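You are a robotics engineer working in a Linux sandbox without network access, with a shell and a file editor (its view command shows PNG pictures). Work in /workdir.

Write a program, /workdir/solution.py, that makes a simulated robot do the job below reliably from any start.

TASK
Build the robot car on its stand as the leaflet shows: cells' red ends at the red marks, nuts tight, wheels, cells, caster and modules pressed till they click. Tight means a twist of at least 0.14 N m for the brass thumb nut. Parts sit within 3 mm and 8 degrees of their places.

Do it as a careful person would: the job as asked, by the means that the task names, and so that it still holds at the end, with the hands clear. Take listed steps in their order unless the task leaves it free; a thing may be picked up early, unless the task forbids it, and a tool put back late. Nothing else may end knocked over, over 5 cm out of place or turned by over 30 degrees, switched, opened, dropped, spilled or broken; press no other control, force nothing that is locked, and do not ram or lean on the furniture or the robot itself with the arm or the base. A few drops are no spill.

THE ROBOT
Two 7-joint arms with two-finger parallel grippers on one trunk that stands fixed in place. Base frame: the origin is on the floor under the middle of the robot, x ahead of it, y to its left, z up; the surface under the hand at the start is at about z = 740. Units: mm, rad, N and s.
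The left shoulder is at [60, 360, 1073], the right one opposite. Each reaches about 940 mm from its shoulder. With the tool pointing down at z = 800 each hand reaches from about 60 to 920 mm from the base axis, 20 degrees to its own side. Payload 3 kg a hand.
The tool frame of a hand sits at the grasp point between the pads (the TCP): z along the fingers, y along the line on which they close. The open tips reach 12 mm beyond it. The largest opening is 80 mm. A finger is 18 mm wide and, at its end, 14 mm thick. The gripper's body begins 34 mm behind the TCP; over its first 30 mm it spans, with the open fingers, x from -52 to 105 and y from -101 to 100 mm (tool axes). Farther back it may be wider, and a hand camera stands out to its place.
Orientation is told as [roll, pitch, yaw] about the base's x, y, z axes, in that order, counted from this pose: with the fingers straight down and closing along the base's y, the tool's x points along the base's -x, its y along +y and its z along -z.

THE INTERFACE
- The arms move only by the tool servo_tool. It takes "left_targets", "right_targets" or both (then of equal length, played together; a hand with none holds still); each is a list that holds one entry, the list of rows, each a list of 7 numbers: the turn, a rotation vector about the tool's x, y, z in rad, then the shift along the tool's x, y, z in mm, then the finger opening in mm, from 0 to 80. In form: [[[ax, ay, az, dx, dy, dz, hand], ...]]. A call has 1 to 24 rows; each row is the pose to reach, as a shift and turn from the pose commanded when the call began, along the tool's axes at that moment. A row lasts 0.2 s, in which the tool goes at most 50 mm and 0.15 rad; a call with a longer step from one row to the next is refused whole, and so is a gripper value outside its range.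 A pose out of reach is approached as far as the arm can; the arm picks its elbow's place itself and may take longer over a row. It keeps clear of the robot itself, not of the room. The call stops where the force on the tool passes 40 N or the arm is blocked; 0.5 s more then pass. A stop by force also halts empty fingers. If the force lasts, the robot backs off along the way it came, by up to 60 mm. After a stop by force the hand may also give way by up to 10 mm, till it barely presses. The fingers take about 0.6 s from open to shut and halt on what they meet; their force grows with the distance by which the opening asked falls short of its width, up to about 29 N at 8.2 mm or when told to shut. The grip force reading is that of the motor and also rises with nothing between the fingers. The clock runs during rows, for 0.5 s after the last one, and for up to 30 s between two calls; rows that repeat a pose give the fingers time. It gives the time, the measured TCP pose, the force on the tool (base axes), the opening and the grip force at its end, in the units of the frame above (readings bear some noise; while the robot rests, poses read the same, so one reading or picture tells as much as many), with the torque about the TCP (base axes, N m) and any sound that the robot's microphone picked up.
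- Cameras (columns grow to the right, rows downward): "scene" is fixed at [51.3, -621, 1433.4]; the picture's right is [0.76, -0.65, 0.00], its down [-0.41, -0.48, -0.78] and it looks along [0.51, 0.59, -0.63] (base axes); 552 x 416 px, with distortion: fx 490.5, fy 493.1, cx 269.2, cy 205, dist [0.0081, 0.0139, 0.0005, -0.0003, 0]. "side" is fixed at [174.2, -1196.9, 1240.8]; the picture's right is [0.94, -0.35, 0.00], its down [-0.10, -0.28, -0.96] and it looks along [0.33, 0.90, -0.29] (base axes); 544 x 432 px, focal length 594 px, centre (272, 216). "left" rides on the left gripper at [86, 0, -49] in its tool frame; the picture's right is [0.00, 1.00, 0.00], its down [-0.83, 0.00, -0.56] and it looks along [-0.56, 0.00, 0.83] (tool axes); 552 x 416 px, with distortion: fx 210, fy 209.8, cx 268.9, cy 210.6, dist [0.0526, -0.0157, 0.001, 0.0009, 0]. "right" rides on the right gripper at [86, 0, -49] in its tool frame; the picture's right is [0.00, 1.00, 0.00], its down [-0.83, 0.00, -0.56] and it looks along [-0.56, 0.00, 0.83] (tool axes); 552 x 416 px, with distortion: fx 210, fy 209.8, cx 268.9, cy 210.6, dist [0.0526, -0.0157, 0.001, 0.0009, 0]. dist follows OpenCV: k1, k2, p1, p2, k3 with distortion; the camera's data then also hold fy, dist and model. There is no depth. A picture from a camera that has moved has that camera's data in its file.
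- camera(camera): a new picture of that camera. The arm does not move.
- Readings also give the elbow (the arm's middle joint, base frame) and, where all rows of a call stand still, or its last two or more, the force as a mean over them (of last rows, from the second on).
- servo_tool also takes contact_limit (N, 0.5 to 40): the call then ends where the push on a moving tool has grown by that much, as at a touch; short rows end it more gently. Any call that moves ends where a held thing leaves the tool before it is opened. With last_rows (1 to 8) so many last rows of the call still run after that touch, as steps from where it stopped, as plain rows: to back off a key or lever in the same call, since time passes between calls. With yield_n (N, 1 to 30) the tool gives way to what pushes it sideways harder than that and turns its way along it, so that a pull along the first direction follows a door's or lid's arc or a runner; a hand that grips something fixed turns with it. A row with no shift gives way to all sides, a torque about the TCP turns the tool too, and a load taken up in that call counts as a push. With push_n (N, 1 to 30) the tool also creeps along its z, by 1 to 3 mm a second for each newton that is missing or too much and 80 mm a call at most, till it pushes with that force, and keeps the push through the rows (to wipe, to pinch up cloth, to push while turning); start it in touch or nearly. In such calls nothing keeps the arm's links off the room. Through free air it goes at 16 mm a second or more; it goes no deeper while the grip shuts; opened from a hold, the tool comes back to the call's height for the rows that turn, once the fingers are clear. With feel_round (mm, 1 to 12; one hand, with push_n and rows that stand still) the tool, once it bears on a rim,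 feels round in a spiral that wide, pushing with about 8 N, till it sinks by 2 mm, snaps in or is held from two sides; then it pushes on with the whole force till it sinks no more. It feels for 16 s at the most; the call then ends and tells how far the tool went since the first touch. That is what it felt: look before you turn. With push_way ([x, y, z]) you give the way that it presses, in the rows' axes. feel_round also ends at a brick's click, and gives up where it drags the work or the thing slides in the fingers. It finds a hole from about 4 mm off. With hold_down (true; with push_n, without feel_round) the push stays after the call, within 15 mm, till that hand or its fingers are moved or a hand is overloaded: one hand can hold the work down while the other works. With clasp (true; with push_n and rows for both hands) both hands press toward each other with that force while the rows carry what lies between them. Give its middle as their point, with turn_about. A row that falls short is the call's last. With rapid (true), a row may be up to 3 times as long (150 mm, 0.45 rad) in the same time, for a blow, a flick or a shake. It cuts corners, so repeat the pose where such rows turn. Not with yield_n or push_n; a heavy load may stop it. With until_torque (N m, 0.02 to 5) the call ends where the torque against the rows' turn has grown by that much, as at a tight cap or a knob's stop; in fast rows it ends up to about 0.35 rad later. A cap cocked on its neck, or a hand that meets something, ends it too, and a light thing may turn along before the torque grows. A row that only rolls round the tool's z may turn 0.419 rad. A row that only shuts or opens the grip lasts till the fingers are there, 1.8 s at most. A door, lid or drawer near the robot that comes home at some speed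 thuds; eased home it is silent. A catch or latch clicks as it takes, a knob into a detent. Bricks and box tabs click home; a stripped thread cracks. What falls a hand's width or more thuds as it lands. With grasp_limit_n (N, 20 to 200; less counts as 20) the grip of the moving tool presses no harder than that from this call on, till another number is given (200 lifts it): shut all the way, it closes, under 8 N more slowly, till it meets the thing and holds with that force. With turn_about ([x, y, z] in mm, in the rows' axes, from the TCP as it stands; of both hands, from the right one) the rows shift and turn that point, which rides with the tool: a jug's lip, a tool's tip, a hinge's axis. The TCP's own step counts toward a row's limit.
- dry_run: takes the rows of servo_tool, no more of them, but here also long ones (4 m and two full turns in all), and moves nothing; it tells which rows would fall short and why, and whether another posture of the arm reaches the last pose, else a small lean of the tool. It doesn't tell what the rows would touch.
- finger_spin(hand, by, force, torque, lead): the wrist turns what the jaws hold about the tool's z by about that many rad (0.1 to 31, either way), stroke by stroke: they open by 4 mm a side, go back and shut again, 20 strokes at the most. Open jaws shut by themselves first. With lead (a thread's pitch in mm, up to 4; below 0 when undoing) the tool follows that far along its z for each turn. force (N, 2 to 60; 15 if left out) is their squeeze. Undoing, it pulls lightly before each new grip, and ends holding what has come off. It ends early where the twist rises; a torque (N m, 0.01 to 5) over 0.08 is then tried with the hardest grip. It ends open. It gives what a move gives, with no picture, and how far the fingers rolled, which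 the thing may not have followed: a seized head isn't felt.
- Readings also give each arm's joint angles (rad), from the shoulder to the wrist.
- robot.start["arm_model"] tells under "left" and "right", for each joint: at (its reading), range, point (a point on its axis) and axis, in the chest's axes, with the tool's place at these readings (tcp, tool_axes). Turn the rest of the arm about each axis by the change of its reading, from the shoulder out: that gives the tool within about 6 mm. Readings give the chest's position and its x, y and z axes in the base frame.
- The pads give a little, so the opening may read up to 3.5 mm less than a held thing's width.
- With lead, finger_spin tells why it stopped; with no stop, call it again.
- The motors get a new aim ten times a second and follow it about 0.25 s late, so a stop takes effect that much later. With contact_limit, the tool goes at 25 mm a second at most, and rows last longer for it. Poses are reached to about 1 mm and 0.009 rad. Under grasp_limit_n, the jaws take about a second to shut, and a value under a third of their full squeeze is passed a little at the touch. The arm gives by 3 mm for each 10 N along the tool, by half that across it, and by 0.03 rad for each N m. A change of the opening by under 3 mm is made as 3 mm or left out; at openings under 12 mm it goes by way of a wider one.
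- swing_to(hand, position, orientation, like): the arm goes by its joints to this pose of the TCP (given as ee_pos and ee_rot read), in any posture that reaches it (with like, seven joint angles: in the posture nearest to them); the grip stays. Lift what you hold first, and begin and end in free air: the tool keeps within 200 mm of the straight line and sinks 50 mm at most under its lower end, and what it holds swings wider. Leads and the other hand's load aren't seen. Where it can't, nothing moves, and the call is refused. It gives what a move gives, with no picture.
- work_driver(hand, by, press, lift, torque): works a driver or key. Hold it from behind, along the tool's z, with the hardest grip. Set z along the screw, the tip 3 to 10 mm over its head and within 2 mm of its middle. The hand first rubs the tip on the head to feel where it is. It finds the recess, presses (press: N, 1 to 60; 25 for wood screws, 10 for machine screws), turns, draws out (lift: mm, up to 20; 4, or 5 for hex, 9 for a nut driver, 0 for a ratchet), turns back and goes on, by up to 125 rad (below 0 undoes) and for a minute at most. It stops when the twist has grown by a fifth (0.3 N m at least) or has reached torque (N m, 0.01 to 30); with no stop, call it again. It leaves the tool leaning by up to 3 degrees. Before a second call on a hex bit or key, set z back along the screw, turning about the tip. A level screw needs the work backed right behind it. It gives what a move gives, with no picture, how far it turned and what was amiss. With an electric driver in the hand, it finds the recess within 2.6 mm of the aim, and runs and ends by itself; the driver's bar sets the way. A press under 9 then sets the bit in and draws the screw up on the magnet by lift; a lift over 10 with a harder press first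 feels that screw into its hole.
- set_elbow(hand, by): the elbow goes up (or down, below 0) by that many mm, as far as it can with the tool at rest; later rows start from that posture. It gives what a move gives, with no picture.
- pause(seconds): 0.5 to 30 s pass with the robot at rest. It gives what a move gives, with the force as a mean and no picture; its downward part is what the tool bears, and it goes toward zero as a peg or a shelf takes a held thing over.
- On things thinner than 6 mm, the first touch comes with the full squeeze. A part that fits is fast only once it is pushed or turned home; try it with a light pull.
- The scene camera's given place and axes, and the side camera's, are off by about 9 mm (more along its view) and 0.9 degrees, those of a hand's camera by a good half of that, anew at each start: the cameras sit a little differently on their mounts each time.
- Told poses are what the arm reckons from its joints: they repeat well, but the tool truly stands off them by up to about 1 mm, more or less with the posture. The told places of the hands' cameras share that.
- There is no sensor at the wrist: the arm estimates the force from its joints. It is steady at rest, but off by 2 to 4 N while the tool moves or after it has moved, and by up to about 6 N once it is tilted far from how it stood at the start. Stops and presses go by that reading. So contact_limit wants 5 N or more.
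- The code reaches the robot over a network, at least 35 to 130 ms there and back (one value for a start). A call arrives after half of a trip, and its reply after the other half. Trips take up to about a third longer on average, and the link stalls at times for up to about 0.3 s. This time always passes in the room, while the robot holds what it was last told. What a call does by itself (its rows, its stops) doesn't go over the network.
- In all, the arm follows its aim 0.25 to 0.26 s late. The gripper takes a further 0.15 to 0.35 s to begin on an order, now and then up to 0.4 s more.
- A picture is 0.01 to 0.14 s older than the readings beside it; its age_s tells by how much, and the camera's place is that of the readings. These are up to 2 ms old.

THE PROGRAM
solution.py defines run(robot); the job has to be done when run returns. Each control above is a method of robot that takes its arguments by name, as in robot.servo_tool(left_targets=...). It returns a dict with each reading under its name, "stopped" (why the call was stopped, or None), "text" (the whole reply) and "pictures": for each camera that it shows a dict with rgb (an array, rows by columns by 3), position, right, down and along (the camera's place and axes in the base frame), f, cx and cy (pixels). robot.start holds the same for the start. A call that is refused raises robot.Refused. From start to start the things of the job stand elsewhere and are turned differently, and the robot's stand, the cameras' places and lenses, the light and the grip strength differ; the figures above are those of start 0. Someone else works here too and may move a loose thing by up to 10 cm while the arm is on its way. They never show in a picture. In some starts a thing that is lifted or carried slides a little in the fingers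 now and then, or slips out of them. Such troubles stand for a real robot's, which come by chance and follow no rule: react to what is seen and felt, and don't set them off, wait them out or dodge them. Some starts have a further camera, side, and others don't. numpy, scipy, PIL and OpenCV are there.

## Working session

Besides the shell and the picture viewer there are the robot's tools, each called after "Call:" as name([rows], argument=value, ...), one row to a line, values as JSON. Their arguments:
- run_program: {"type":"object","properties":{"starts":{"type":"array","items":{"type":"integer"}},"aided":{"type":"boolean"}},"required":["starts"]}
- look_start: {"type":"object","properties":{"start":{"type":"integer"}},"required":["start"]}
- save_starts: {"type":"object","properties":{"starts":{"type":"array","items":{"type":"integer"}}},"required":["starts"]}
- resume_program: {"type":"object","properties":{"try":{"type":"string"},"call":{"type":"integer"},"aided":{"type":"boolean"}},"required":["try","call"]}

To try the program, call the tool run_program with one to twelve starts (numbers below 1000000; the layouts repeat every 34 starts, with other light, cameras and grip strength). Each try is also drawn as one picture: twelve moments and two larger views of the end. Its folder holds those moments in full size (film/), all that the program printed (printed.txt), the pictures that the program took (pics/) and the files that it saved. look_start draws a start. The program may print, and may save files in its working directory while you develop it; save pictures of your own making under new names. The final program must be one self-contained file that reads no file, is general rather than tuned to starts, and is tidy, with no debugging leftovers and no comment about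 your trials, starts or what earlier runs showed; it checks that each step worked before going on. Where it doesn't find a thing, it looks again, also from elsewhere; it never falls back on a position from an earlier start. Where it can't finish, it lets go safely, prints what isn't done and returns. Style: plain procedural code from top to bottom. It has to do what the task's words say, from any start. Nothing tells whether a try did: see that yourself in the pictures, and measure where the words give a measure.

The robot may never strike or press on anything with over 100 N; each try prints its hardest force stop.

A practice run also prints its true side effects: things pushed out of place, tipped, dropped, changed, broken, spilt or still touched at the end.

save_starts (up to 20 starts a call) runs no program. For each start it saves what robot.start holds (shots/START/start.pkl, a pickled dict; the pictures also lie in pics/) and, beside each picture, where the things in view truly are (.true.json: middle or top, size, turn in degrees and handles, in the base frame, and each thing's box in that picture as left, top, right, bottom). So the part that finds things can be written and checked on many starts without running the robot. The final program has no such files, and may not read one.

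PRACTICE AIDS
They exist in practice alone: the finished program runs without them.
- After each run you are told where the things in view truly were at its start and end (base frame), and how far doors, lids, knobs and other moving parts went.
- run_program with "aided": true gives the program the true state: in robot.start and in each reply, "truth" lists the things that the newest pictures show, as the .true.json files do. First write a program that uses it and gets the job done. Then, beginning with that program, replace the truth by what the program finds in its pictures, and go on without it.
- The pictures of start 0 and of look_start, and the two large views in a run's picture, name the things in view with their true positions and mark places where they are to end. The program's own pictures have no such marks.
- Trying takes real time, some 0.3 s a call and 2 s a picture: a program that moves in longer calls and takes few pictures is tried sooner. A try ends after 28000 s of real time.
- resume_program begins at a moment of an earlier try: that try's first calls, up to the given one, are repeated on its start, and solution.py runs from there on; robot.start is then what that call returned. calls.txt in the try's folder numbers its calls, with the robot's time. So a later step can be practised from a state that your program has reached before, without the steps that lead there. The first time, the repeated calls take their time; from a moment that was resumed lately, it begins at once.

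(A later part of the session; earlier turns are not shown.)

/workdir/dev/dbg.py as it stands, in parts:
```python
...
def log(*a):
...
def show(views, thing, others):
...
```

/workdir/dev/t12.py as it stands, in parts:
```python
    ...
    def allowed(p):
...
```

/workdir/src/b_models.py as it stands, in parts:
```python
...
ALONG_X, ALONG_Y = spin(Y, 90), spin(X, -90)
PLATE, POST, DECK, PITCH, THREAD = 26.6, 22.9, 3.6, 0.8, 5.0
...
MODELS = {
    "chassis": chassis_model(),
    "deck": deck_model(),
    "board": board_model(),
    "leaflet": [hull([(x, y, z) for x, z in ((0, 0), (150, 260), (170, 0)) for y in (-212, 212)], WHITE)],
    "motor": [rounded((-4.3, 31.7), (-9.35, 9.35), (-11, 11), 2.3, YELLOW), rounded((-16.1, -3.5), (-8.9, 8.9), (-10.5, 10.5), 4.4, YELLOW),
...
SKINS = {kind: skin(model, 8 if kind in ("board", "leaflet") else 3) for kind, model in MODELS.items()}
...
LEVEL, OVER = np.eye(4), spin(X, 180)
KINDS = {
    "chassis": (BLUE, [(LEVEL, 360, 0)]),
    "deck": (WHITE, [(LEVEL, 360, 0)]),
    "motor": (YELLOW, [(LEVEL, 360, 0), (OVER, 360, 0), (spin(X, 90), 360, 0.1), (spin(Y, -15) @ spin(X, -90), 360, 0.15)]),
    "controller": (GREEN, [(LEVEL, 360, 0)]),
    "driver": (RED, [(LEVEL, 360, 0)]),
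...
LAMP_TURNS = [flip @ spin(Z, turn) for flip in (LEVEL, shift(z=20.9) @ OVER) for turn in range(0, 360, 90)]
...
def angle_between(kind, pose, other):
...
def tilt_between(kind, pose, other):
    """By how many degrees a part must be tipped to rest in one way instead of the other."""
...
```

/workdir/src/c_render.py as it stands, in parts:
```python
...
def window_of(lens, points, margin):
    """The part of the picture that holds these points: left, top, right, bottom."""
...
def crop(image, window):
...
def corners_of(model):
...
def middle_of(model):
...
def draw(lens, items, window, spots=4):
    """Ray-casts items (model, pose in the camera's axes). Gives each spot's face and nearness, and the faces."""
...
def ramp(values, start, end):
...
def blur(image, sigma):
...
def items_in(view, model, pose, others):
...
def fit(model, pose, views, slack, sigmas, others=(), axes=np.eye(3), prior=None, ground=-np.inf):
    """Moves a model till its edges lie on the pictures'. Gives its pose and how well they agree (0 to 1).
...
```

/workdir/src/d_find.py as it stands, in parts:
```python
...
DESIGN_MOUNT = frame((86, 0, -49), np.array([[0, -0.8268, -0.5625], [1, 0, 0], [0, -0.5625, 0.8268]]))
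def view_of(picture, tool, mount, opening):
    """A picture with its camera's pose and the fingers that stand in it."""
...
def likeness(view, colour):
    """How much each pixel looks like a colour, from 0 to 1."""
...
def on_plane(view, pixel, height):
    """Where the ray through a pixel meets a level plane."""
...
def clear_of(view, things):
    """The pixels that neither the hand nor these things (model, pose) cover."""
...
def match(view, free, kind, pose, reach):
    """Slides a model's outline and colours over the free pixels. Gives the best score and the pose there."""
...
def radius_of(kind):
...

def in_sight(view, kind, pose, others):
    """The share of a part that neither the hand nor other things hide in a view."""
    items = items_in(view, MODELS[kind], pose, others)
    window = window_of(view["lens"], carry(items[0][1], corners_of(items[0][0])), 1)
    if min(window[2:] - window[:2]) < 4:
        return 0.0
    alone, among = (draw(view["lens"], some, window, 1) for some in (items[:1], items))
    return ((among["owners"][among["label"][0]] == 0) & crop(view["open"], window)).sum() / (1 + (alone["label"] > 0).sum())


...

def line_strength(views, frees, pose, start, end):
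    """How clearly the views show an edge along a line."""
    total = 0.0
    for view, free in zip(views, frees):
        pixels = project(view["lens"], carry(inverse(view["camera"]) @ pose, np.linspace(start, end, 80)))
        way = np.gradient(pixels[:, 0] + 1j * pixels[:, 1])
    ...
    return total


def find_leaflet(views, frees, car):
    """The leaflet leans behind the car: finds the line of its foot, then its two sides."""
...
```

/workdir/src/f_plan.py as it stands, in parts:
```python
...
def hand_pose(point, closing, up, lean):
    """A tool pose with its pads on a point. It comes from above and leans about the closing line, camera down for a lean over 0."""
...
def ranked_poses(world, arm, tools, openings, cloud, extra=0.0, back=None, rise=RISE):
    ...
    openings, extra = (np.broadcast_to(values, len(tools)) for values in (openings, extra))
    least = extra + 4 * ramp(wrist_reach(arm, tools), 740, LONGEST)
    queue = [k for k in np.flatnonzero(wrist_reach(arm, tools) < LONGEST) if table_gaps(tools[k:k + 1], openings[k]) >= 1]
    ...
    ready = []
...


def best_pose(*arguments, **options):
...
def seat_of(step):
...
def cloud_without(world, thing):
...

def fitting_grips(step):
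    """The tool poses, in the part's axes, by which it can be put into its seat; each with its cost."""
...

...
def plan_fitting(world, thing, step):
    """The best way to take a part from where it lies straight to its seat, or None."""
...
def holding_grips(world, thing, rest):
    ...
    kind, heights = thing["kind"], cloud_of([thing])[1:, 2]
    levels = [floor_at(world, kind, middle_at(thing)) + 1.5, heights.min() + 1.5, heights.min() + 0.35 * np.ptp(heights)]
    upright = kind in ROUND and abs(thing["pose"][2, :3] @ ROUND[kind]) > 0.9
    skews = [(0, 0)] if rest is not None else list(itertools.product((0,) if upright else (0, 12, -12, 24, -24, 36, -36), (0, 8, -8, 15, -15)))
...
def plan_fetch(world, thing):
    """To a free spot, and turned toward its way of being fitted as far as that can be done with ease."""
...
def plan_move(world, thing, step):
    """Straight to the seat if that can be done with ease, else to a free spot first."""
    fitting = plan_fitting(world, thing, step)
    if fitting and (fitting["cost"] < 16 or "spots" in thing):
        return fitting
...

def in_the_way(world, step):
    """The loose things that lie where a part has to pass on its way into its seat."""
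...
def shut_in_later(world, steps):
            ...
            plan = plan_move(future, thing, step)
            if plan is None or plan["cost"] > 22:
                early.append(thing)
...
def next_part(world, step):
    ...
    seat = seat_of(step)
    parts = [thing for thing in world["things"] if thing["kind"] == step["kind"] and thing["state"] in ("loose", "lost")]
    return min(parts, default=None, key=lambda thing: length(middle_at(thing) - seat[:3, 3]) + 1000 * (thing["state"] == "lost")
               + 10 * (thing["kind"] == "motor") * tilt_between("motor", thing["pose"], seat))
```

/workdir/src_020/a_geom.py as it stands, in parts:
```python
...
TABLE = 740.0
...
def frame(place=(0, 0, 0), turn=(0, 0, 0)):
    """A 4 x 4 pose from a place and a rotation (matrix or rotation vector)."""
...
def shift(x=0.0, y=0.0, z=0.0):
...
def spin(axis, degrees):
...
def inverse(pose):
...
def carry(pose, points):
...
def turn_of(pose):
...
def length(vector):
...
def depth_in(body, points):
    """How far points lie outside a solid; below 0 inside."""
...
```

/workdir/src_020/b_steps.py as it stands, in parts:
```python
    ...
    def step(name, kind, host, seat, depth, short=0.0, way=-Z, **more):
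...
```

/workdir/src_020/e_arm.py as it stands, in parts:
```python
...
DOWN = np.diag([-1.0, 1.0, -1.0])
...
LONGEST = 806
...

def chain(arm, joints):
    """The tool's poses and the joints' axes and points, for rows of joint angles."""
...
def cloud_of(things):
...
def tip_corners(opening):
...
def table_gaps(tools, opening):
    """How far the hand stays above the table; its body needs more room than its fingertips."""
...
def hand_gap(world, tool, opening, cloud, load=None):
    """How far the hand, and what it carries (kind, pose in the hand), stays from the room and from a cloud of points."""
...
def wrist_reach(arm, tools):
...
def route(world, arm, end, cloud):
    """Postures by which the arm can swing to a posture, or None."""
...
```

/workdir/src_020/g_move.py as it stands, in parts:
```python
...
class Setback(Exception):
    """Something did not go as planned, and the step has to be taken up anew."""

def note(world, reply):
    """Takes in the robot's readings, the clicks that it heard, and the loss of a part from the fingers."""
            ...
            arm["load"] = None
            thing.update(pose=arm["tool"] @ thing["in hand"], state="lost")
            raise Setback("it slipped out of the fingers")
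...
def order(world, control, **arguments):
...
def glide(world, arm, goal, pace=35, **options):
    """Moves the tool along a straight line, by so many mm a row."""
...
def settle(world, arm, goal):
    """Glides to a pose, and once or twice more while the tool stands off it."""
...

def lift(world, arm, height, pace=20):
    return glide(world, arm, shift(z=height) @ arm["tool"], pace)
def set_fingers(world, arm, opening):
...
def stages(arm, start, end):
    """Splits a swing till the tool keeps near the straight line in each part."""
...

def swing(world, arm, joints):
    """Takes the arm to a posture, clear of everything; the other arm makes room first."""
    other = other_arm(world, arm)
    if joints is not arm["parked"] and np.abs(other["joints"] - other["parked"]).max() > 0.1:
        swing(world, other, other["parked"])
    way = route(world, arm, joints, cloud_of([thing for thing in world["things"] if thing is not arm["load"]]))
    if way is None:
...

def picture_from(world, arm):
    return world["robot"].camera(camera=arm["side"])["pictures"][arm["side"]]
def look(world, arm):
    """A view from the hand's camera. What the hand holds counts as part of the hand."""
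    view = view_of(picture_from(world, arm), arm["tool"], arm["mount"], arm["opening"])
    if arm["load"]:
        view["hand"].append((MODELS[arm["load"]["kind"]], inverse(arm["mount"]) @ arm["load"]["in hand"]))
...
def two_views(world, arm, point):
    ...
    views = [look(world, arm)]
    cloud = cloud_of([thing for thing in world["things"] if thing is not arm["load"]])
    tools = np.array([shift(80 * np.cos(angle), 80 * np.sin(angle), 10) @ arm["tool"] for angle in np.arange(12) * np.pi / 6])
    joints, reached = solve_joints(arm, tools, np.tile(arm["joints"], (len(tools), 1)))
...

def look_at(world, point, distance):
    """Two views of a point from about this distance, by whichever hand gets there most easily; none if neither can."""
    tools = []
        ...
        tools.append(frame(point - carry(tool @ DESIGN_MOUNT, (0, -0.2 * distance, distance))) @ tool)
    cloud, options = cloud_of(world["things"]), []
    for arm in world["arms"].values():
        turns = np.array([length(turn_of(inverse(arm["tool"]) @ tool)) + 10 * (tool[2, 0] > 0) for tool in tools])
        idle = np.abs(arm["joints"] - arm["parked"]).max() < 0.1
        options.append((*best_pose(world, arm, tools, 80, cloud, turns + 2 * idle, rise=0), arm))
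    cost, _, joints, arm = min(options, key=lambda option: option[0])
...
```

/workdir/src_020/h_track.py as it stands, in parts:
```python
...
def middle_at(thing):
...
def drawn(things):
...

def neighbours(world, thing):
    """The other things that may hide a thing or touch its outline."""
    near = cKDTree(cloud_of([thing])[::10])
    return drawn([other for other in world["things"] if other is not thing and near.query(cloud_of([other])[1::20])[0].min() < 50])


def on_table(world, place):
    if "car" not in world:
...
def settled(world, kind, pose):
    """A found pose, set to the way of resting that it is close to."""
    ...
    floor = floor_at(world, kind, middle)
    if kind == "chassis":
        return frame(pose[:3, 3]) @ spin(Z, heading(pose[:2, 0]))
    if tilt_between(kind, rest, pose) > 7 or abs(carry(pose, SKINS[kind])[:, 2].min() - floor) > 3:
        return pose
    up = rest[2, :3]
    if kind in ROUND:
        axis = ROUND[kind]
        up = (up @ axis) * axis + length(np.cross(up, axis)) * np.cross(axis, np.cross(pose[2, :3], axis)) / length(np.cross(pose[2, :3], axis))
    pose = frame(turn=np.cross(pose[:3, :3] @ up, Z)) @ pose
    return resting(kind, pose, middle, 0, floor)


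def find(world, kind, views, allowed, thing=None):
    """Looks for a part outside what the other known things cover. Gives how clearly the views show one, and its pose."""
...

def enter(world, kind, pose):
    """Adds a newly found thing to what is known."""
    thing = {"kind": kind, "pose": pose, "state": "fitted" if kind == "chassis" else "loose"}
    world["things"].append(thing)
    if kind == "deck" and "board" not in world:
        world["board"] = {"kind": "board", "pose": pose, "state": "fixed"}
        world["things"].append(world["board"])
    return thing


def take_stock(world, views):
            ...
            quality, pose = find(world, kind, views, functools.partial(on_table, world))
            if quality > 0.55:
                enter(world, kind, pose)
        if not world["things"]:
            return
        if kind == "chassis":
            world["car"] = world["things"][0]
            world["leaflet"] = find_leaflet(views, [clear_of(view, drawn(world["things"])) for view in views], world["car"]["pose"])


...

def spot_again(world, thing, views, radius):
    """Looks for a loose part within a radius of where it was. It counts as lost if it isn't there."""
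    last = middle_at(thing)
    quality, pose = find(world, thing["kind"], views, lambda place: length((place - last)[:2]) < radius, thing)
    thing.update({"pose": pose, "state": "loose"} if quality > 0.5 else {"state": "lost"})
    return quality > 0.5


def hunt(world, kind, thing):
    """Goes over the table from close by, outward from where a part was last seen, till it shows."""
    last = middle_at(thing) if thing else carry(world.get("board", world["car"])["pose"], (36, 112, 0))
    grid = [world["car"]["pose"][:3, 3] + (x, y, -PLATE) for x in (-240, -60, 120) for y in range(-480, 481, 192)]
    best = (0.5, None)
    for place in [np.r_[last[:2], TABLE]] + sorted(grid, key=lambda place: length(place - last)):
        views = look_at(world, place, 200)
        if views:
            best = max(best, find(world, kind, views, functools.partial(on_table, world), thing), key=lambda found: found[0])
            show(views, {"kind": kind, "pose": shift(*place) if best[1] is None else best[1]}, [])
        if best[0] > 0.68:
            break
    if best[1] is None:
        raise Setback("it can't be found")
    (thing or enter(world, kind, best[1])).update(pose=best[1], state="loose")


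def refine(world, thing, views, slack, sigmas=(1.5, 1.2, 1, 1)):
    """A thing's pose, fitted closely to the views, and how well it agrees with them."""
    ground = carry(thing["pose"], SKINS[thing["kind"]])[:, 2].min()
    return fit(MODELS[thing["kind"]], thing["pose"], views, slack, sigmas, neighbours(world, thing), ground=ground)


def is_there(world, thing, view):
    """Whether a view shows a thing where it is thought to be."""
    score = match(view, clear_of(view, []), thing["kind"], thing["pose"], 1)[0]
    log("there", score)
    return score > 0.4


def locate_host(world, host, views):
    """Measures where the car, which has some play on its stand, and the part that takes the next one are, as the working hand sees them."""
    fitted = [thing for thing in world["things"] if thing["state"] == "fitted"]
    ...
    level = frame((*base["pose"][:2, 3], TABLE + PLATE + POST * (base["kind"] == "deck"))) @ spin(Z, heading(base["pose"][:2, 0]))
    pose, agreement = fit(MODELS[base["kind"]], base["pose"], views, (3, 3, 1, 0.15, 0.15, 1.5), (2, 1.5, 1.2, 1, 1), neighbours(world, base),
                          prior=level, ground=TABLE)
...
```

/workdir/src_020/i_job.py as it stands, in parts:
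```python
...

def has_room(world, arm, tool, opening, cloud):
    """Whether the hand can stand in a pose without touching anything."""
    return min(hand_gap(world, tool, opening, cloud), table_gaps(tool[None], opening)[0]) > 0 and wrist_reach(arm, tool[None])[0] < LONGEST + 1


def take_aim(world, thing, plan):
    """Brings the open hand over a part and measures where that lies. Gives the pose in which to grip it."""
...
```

View /workdir/v/s.png

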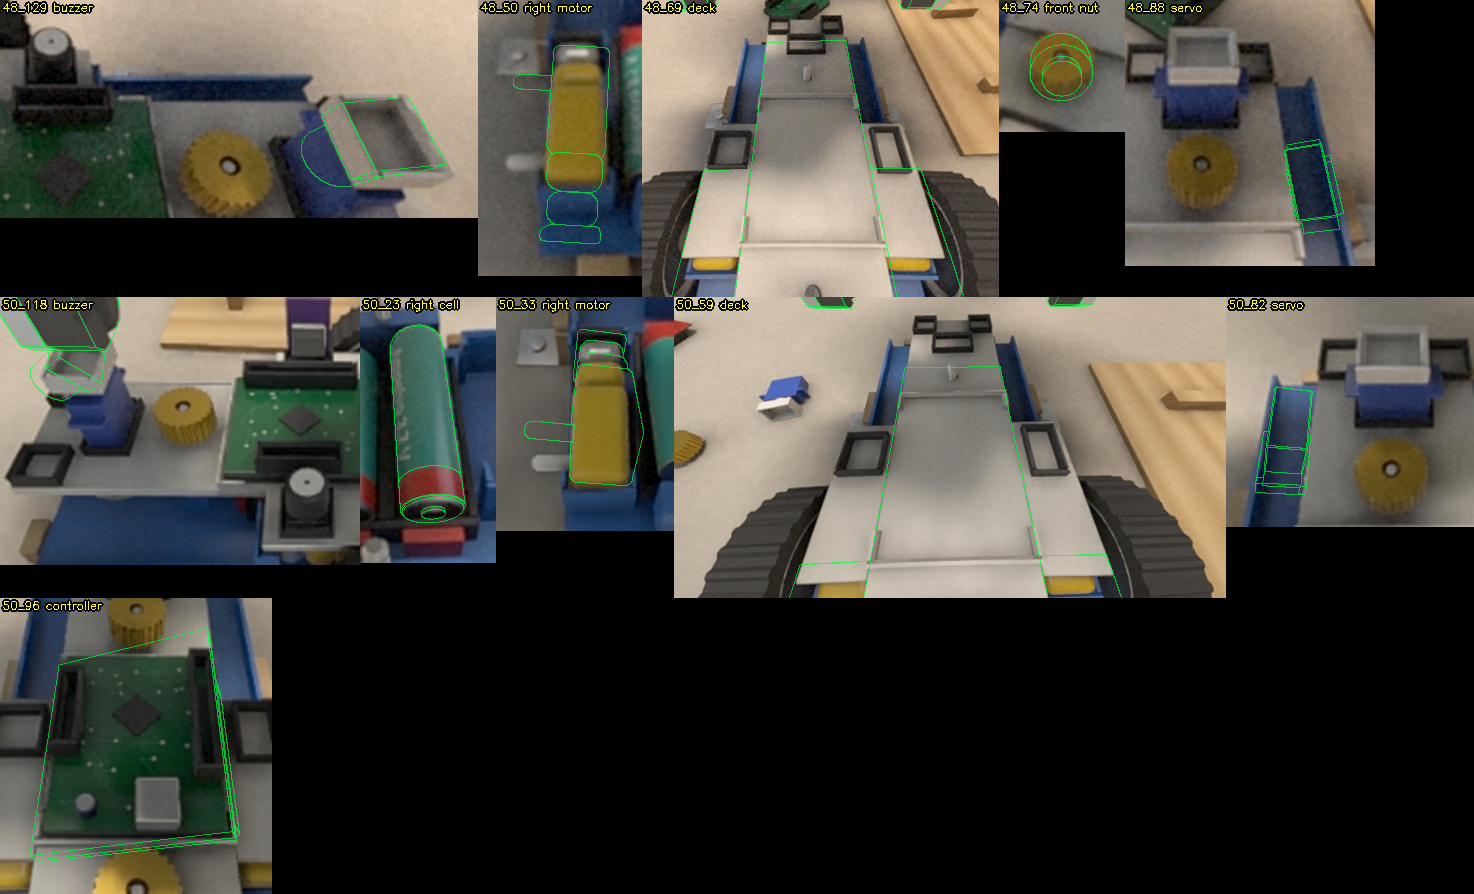

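```bash
cd /workdir; grep -h "RESULT.*home False" runs/020_start{48,50,42,38}/log.txt | cut -d' ' -f3-5 | sort | uniq -c | tr '\n' ';'; python - <<'EOF'
def sub(f,a,b,n=1):
    s=open(f).read(); assert s.count(a)>=1,(f,a); open(f,'w').write(s.replace(a,b) if n==0 else s.replace(a,b,n))
s=open('src/d_find.py').read()
a=s.index('def in_sight(');b=s.index('def line_strength(')
s=s[:a]+'''def outline_in(view, kind, pose, others, margin):
    """A window round a part, the pixels there that it would fill if it were alone, and those of them that nothing hides."""
    items = items_in(view, MODELS[kind], pose, others)
    window = window_of(view["lens"], carry(items[0][1], corners_of(items[0][0])), margin)
    alone, among = (draw(view["lens"], some, window, 1) for some in (items[:1], items))
    return window, alone["label"][0] > 0, (among["owners"][among["label"][0]] == 0) & crop(view["open"], window)


def in_sight(view, kind, pose, others):
    _, whole, shown = outline_in(view, kind, pose, others, 1)
    return shown.sum() / (1 + whole.sum())


def rating(kind, pose, views, others):
    """How well a part in this pose agrees with the views that show it: its edges, its colours and, if known, the pixels that have changed."""
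    total = weight = 0.0
    for view in views:
        window, whole, shown = outline_in(view, kind, pose, others, 20)
        share = ramp(shown.sum() / (1 + whole.sum()), 0.25, 0.8)
        score = (fit(MODELS[kind], pose, [view], (1, 1, 1, 1, 1, 1), (1,), others)[1] + match(view, clear_of(view, []), kind, pose, 1)[0]) / 2
        if "changed" in view:
            changed = crop(view["changed"], window)
            score *= 0.5 + 0.7 * (shown & changed).sum() / (1 + (shown | changed).sum())
        total, weight = total + share * score, weight + share
    return total / max(1, weight)


def changes(view, before):
    """The pixels that look otherwise than in an earlier view from the same place."""
    now, then = (blur(np.log(picture["rgb"] + 20), 1) for picture in (view, before))
    then += np.median(now - then, (0, 1))
    kernel = np.ones((5, 5), np.uint8)
    apart = np.maximum(now - cv2.dilate(then, kernel), cv2.erode(then, kernel) - now).max(2)
    return cv2.morphologyEx((apart > 0.15).astype(np.uint8), cv2.MORPH_OPEN, kernel[:3, :3]) > 0


@functools.cache
def attitudes(kind):
    """Ways for a part to lie or lean. A small one may have any side up."""
    radius, found = radius_of(kind), []
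    sides = [LEVEL] if len(KINDS[kind][1]) == 1 else [LEVEL, OVER, ALONG_X, ALONG_Y, spin(X, 90), spin(Y, -90)]
    for tilt, axis, side in itertools.product((0, 10, -10) if kind == "deck" else (0, 22, -22, 45, -45), (X, Y), sides):
        if all(tilt_between(kind, spin(axis, tilt) @ side, other) > 8 for other in found):
            found.append(spin(axis, tilt) @ side)
    return [spin(Z, yaw) @ pose for pose in found for yaw in np.arange(0, 360, min(20, 600 / radius))]


def strays(view, kind, others):
    """Patches on or beside known things that have changed, or else have a part's colour where they should not: (strength, place)."""
    lens, colour = view["lens"], KINDS[kind][0]
    scene = draw(lens, [(model, inverse(view["camera"]) @ pose) for model, pose in others], np.r_[0, 0, lens["size"]], 1)
    near, own = scene["near"][0], (scene["colours"] == np.float32(colour)).all(1)[scene["label"][0]].astype(np.uint8)
    odd = view["changed"] if "changed" in view else likeness(view, colour) * (cv2.dilate(own, np.ones((7, 7), np.uint8)) == 0)
    sigma = 0.3 * np.sort(np.ptp(SKINS[kind], axis=0))[1] * lens["matrix"][0, 0] / (view["camera"][2, 3] - TABLE - 20)
    patches = blur((odd * clear_of(view, [])).astype(np.float32), sigma)
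    peaks = (patches == cv2.dilate(patches, np.ones((4 * int(sigma) + 3,) * 2, np.uint8))) & (patches > 0.12)
    for row, column in np.argwhere(peaks & (cv2.dilate(near, np.ones((61, 61), np.uint8)) > 0)):
        height = carry(view["camera"], lens["rays"][:, 0, row, column] / near[row, column])[2] if near[row, column] else TABLE
        yield patches[row, column], on_plane(view, (column, row), height + 10)


def buried(kind, pose, others):
    """The share of a part that would stick in other things or in the table."""
    points = carry(pose, SKINS[kind][::4])
    depths = [depth_in(body, carry(inverse(place), points)) for model, place in others for body in model]
    return np.mean(np.min(depths + [points[:, 2] - TABLE], 0) < -2)


def judge_among(kind, pose, views, others):
    """Fits a guess to the first view, moves it along the line of sight till the others agree, and fits it to all."""
    pose = fit(MODELS[kind], pose, views[:1], (20, 20, 2, 20, 20, 30), (2.5, 2, 1.5, 1.2), others)[0]
    ray = carry(pose, middle_of(MODELS[kind])) - views[0]["camera"][:3, 3]
    poses = [frame(ray * along / length(ray)) @ pose for along in (0, *range(-24, 25, 4))]
    pose = max(poses, key=lambda pose: sum(match(view, clear_of(view, []), kind, pose, 1)[0] for view in views[1:]))
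    pose = fit(MODELS[kind], pose, views, (6, 6, 6, 15, 15, 15), (2.5, 2, 1.5, 1.2, 1, 1), others)[0]
    return rating(kind, pose, views, others) - 2 * buried(kind, pose, others), pose


def best_of(finds):
    return max(finds, key=lambda find: find[0], default=(0.0, None))


def judge_near(kind, poses, views, others):
    """The best that becomes of some likely poses of a part among other things."""
    finds = []
    for pose in poses:
        finds.append((0.03 + rating(kind, pose, views, others), fit(MODELS[kind], pose, views, (2, 2, 3, 3, 3, 3), (2, 1.5, 1.2, 1), others)[0]))
        finds[-1] = (0.03 + rating(kind, finds[-1][1], views, others), finds[-1][1])
        ranked = sorted(views, key=lambda view: -in_sight(view, kind, pose, others))
        finds.append(judge_among(kind, match(ranked[0], clear_of(ranked[0], []), kind, pose, 12)[1], ranked, others))
    return best_of(finds)


def search_among(kind, views, others, allowed, likely):
    """Looks for a part that lies on or against other things: first in some likely poses, then in any."""
    best, places, middle = judge_near(kind, likely, views, others), [], middle_of(MODELS[kind])
    patches = [(strength, place, view) for view in views for strength, place in strays(view, kind, others) if allowed(place)]
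    for _, place, view in sorted(patches, key=lambda patch: -patch[0]):
        if best[0] > 0.85 or len(places) == 3 or any(length(place - other) < 0.6 * radius_of(kind) for other in places):
            continue
        places.append(place)
        reach = int((0.5 * radius_of(kind) + 5) * view["lens"]["matrix"][0, 0] / length(view["camera"][:3, 3] - place))
        free, tried = clear_of(view, []) & (blur(view.get("changed", view["open"]).astype(np.float32), 3) > 0.1), []
        guesses = [match(view, free, kind, frame(place - carry(pose, middle)) @ pose, reach) for pose in attitudes(kind)]
        for score, pose in sorted(guesses, key=lambda guess: -guess[0])[:80]:
            if score > max(0.35, 0.6 * best[0]) and len(tried) < 8 and all(angle_between(kind, pose, other) > 30 for other in tried):
                tried.append(pose)
                best = best_of([best, judge_among(kind, pose, [view] + [other for other in views if other is not view], others)])
    return best


'''+s[b:]
s=s.replace('''        finds.append((0.03 + rating(kind, pose, views, others), fit(MODELS[kind], pose, views, (2, 2, 3, 3, 3, 3), (2, 1.5, 1.2, 1), others)[0]))
        finds[-1] = (0.03 + rating(kind, finds[-1][1], views, others), finds[-1][1])
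''','''        close = fit(MODELS[kind], pose, views, (2, 2, 3, 3, 3, 3), (2, 1.5, 1.2, 1, 1), others)[0]
        finds.append((0.03 + rating(kind, close, views, others), close))
''')
open('src/d_find.py','w').write(s)

# ---- moving
sub('src/g_move.py','''def swing(world, arm, joints):''','''def swing_by(world, arm, joints):
    """One swing by the joints. Tells whether the robot took it on."""
    tool = chain(arm, joints[None])[0][0]
    orientation = Rotation.from_matrix(tool[:3, :3] @ DOWN).as_euler("xyz")
    try:
        reply = world["robot"].swing_to(hand=arm["side"], position=tool[:3, 3].tolist(), orientation=orientation.tolist(), like=joints.tolist())
    except world["robot"].Refused:
        return False
    if note(world, reply)["stopped"]:
        raise Setback("the arm was stopped on its way")
    return True


def swing(world, arm, joints):''')
s=open('src/g_move.py').read()
a=s.index('    way = route(world, arm, joints');b=s.index('def picture_from')
s=s[:a]+'''    for _ in range(6):
        way = route(world, arm, joints, cloud_without(world, None))
        if way is None:
            break
        postures_on_way = [stage for start, end in zip([arm["joints"]] + way, way) for stage in stages(arm, start, end)]
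        refused = next((stage for stage in postures_on_way if not swing_by(world, arm, stage)), None)
        if refused is None:
            return order(world, "pause", seconds=0.5)
        for tool in chain(arm, np.linspace(arm["joints"], refused, 9)[1:4])[0]:
            glide(world, arm, tool, contact_limit=20)
    raise Setback("no clear way for the arm")


'''+s[b:]
s=s.replace('''    cloud = cloud_of([thing for thing in world["things"] if thing is not arm["load"]])
''','''    cloud = cloud_without(world, None)
''')
s=s.replace('''def look_at(world, point, distance):
    """Two views of a point from about this distance, by whichever hand gets there most easily; none if neither can."""''',
'''def look_at(world, point, distance, cost_of):
    """Two views of a point from about this distance, by whichever hand gets there most easily; none if neither can.

    cost_of tells how bad it is to look in a given direction.
    """''')
s=s.replace('''    cloud, options = cloud_of(world["things"]), []''','''    cloud, options = cloud_without(world, None), []''')
s=s.replace('''        turns = np.array([length(turn_of(inverse(arm["tool"]) @ tool)) + 10 * (tool[2, 0] > 0) for tool in tools])
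''','''        turns = np.array([length(turn_of(inverse(arm["tool"]) @ tool)) + cost_of((tool @ DESIGN_MOUNT)[:3, 2]) for tool in tools])
''')
s=s.replace('''    view = view_of(picture_from(world, arm), arm["tool"], arm["mount"], arm["opening"])
''','''    view = dict(view_of(picture_from(world, arm), arm["tool"], arm["mount"], arm["opening"]), tool=arm["tool"])
''')
open('src/g_move.py','w').write(s)

# ---- planning
sub('src/f_plan.py','''    least = extra + 4''','''    for pose in world.get("shunned", []):
        extra = extra + 6 * ((np.linalg.norm(tools[:, :3, 3] - pose[:3, 3], axis=1) < 12) & ((tools * pose)[:, :3, :3].sum((1, 2)) > 2.99))
    least = extra + 4''')
sub('src/f_plan.py','''heights.min() + 0.35 * np.ptp(heights)]''','''heights.min() + 0.35 * np.ptp(heights)]
    levels += [heights.max() - 6] * on_car(world, thing)''')
sub('src/f_plan.py','''    fitting = plan_fitting(world, thing, step)
    if fitting and (fitting["cost"] < 16 or "spots" in thing):''','''    if on_car(world, thing):
        return plan_fetch(world, thing) or plan_fitting(world, thing, step)
    fitting = plan_fitting(world, thing, step)
    if fitting and (fitting["cost"] < 16 or "spots" in thing and fitting["cost"] < 16 + 8 * len(thing["spots"])):''')
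sub('src/f_plan.py','''def fitting_grips(step):''','''def on_car(world, thing):
    """Whether a part lies on the car or against it."""
    car = cloud_of([other for other in world["things"] if other["state"] == "fitted" and other is not thing])
    return bool(cKDTree(car).query(cloud_of([thing])[1::3], distance_upper_bound=5)[0].min() < 4)


def fitting_grips(step):''')
sub('src/f_plan.py','''if plan is None or plan["cost"] > 22:''','''if plan is None or plan["cost"] > 15 or plan["askew"]:''')
sub('src/f_plan.py','''if thing["kind"] == step["kind"] and thing["state"] in ("loose", "lost")]
    return min(parts, default=None, key=lambda thing: length(middle_at(thing) - seat[:3, 3]) + 1000 * (thing["state"] == "lost")
               + 10''','''if thing["kind"] == step["kind"] and thing["state"] == "loose"]
    return min(parts, default=None, key=lambda thing: length(middle_at(thing) - seat[:3, 3])
               + 10''')
sub('src/f_plan.py','''def in_the_way(world, step):''','''def plan_press(world, thing, step):
    """The best way to set the shut fingertips on the middle of a part that lies in its seat: (arm, posture above, tool pose), or None."""
    way, points = step["way"], carry(seat_of(step), SKINS[thing["kind"]])
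    middle = carry(seat_of(step), middle_of(MODELS[thing["kind"]]))
    near = points[np.linalg.norm(np.cross(points - middle, way), axis=1) < 9.5]
    spot = middle + way * ((near - middle) @ way).min()
    tools = []
    for closing, lean in itertools.product((X, Y, -X, -Y), (0, 8, -8, 16, -16, 24, -24, 50, -50, 60, -60)):
        tool = hand_pose(np.zeros(3), closing, Z, lean)
        tip = carry(tool, (0, 0, 12.3))
        if tool[:3, 2] @ way > 0.7:
            tools.append(frame(spot - tip - way * ((carry(tool, tip_corners(0)) - tip) @ way).max()) @ tool)
    costs = np.array([0.2 * np.degrees(np.arccos(min(1, tool[:3, 2] @ way))) + 2 * abs(tool[0, 1]) for tool in tools])
    options = [(*best_pose(world, arm, tools, 0, cloud_without(world, thing), costs + 2 * is_parked(arm), -20 * way), arm) for arm in world["arms"].values()]
    cost, k, above, arm = min(options, key=lambda option: option[0])
    return None if cost == np.inf else (arm, above, tools[k])


def in_the_way(world, step):''')
sub('src/e_arm.py','''def chain(arm, joints):''','''def is_parked(arm):
    return np.abs(arm["joints"] - arm["parked"]).max() < 0.1


def chain(arm, joints):''')
sub('src/g_move.py','''np.abs(other["joints"] - other["parked"]).max() > 0.1:''','''not is_parked(other):''')
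sub('src/g_move.py','''        idle = np.abs(arm["joints"] - arm["parked"]).max() < 0.1
''','')
sub('src/g_move.py','turns + 2 * idle','turns + 2 * is_parked(arm)')

# ---- tracking
s=open('src/h_track.py').read()
a=s.index('def neighbours(');b=s.index('def on_table(')
s=s[:a]+'''def neighbours(world, thing):
    """The other things that may hide a thing or touch its outline."""
    return drawn([other for other in world["things"] if other is not thing and length(middle_at(other) - middle_at(thing)) < 250])


'''+s[b:]
a=s.index('def spot_again(');b=s.index('def refine(')
s=s[:a]+'''def spot_again(world, thing, views, radius):
    """Looks for a loose part within a radius of where it was. It counts as lost if it isn't there."""
    kind, last, middle = thing["kind"], thing["pose"], middle_at(thing)
    if on_car(world, thing):
        quality, pose = judge_near(kind, [last], views, neighbours(world, thing))
        log("near", quality)
    else:
        quality, pose = find(world, kind, views, lambda place: length((place - middle)[:2]) < radius, thing)
    if quality < 0.5:
        thing.update(state="lost", sure=False)
        return False
    if kind == "lamp":
        pose = min((pose @ turn for turn in LAMP_TURNS), key=lambda pose: angle_between(kind, pose, last))
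    thing.update(pose=pose, state="loose", sure=thing.get("sure") and angle_between(kind, pose, last) < 25)
    return True


def look_closely(world, thing):
    """Makes sure how a part lies. Only its bulb tells a lamp's ends and sides apart, so that is looked at from where the bulb shows."""
    kind, views = thing["kind"], []
    for _ in range(3):
        axes = thing["pose"][:3, :3] * (kind == "lamp")
        views = look_at(world, middle_at(thing), 110 + radius_of(kind), lambda way: 15 * abs(way @ axes[:, 2]) + 10 * max(0, -way @ axes[:, 0])
                        + 3 * sum(max(0, way @ view["camera"][:3, 2]) for view in views) + 3 * way[2]) + views
        if not views or not spot_again(world, thing, views[:2], 40):
            break
        turns = LAMP_TURNS if kind == "lamp" else [LEVEL]
        poses = [refine(world, dict(thing, pose=thing["pose"] @ turn), views, (2, 2, 0.6, 1, 1, 4), of=thing)[0] for turn in turns]
        ratings = np.array([rating(kind, pose, views, neighbours(world, thing)) for pose in poses])
        thing["pose"] = poses[ratings.argmax()]
        log("closely", ratings * 10)
        show(views, thing, [])
        if (ratings > ratings.max() - 0.04).sum() == 1:
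            break
    thing["sure"] = thing["state"] == "loose"


def fallen(world, thing):
    """The pose of a part that has dropped straight down from where it was last."""
    others = neighbours(world, thing)
    drops = (shift(z=-drop) @ thing["pose"] for drop in range(0, 400, 3))
    return shift(z=4) @ next(pose for pose in drops if buried(thing["kind"], pose, others) > 0)


def look_for_change(world, thing):
    """Looks at the car again from where its seat was measured, for a part that has fallen onto it."""
    arm, joints, earlier, seat = thing["seen before"]
    set_fingers(world, arm, 80)
    swing(world, arm, joints)
    views = []
    for before in earlier:
        if has_room(world, arm, before["tool"], 80, cloud_without(world, None)):
            settle(world, arm, before["tool"])
            views.append(look(world, arm))
            views[-1]["changed"] = changes(views[-1], before)
    others = drawn(world["things"])
    found = search_among(thing["kind"], views, others, lambda place: length((place - seat[:3, 3])[:2]) < 220, [seat, fallen(world, thing)])
    log("change", found[0], found[1])
    show(views + earlier, {"kind": thing["kind"], "pose": found[1]}, [])
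    return found


def hunt(world, thing):
    """Goes over the car and the table from close by, outward from where a part was last seen, till it shows."""
    kind, last, car = thing["kind"], middle_at(thing), world["car"]["pose"][:3, 3]
    best = look_for_change(world, thing) if "seen before" in thing and length((last - car)[:2]) < 220 else (0.0, None)
    table = [car + (x, y, -PLATE) for x in (-250, -70, 110) for y in range(-480, 481, 192)]
    stations = [(place, -Z) for place in [np.r_[last[:2], TABLE]] + sorted(table, key=lambda place: length(place - last))]
    stations[7:7] = [(car + (-24, 0, 0) - 50 * way, way) for way in (X, Y, -Y, -X)]
    for place, way in stations:
        if best[0] > 0.68:
            break
        views = look_at(world, place, 200, lambda direction: 12 * (1 - direction @ way))
        if views:
            best = best_of([best, find(world, kind, views, functools.partial(on_table, world), thing)])
            if way[2] == 0 and best[0] < 0.68:
                quality, pose = search_among(kind, views, drawn(world["things"]), lambda place: length(place - car) < 150, [])
                log("among", quality)
                best = best_of([best, (quality - 0.12, pose)])
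            show(views, {"kind": kind, "pose": shift(*place) if best[1] is None else best[1]}, [])
    if best[0] < 0.5:
        raise Failure(f"the {kind} can't be found")
    thing.update(pose=settled(world, kind, best[1]), state="loose", sure=False)


'''+s[b:]
s=s.replace('''def refine(world, thing, views, slack, sigmas=(1.5, 1.2, 1, 1)):
    """A thing's pose, fitted closely to the views, and how well it agrees with them."""
    ground = carry(thing["pose"], SKINS[thing["kind"]])[:, 2].min()
    return fit(MODELS[thing["kind"]], thing["pose"], views, slack, sigmas, neighbours(world, thing), ground=ground)
''','''def refine(world, thing, views, slack, sigmas=(1.5, 1.2, 1, 1), turn=LEVEL):
    """A thing's pose, fitted closely to the views, and how well it agrees with them."""
    ground = carry(thing["pose"], SKINS[thing["kind"]])[:, 2].min()
    return fit(MODELS[thing["kind"]], thing["pose"] @ turn, views, slack, sigmas, neighbours(world, thing), ground=ground)
''')
s=s.replace('''refine(world, dict(thing, pose=thing["pose"] @ turn), views, (2, 2, 0.6, 1, 1, 4), of=thing)[0]''','''refine(world, thing, views, (2, 2, 0.6, 1, 1, 4), turn=turn)[0]''')
a=s.index('def is_there(');b=s.index('def locate_host(')
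s=s[:a]+'''def is_gone(world, thing, view):
    """Whether a view shows that a thing is not where it is thought to be."""
    score, share = match(view, clear_of(view, []), thing["kind"], thing["pose"], 1)[0], in_sight(view, thing["kind"], thing["pose"], neighbours(world, thing))
    log("there", score, share)
    return share > 0.6 and score < 0.4


'''+s[b:]
s=s.replace('(3, 3, 1, 0.15, 0.15, 1.5)','(3, 3, 0.5, 0.06, 0.06, 1.5)')
s=s.replace('''def enter(world, kind, pose):
    """Adds a newly found thing to what is known."""
    thing = {"kind": kind, "pose": pose, "state": "fitted" if kind == "chassis" else "loose"}
    world["things"].append(thing)
    if kind == "deck" and "board" not in world:
        world["board"] = {"kind": "board", "pose": pose, "state": "fixed"}
        world["things"].append(world["board"])
    return thing
''','''def enter(world, kind, pose, state):
    """Adds a thing to what is known."""
    world["things"].append({"kind": kind, "pose": pose, "state": state})
    return world["things"][-1]


def note_board(world, deck):
    """The wooden board lies under the deck where that is first found."""
    if "board" not in world:
        world["board"] = enter(world, "board", deck, "fixed")
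''')
s=s.replace('''            if quality > 0.55:
                enter(world, kind, pose)
        if not world["things"]:
            return
        if kind == "chassis":
            world["car"] = world["things"][0]
            world["leaflet"] = find_leaflet(views, [clear_of(view, drawn(world["things"])) for view in views], world["car"]["pose"])
''','''            if kind == "chassis":
                if quality < 0.55:
                    return
                world["car"] = enter(world, kind, pose, "fitted")
                world["leaflet"] = find_leaflet(views, [clear_of(view, drawn(world["things"])) for view in views], pose)
            elif quality < 0.55:
                enter(world, kind, world["car"]["pose"] @ shift(-20, 300 if kind in ("deck", "cell", "caster") else -300), "lost")
            else:
                enter(world, kind, pose, "loose")
                if kind == "deck":
                    note_board(world, pose)
''')
s=s.replace('''state="loose", sure=False)
''','''state="loose", sure=False)
    if kind == "deck":
        note_board(world, thing["pose"])
''')
open('src/h_track.py','w').write(s)
sub('src/g_move.py','''def note(world, reply):''','''class Failure(Exception):
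    """The job can't be carried on."""


def note(world, reply):''')
sub('src/g_move.py','''state="lost")''','''state="lost", sure=False)''')
sub('src/g_move.py','''def lift(world''','''def has_room(world, arm, tool, opening, cloud):
    """Whether the hand can stand in a pose without touching anything."""
    return min(hand_gap(world, tool, opening, cloud), table_gaps(tool[None], opening)[0]) > 0 and wrist_reach(arm, tool[None])[0] < LONGEST + 1


def lift(world''')
EOF
```

```text
      1 deck fast True;      1 left lamp fast;      1 right cell fast;      2 right motor fast;      1 right wheel fast;
```

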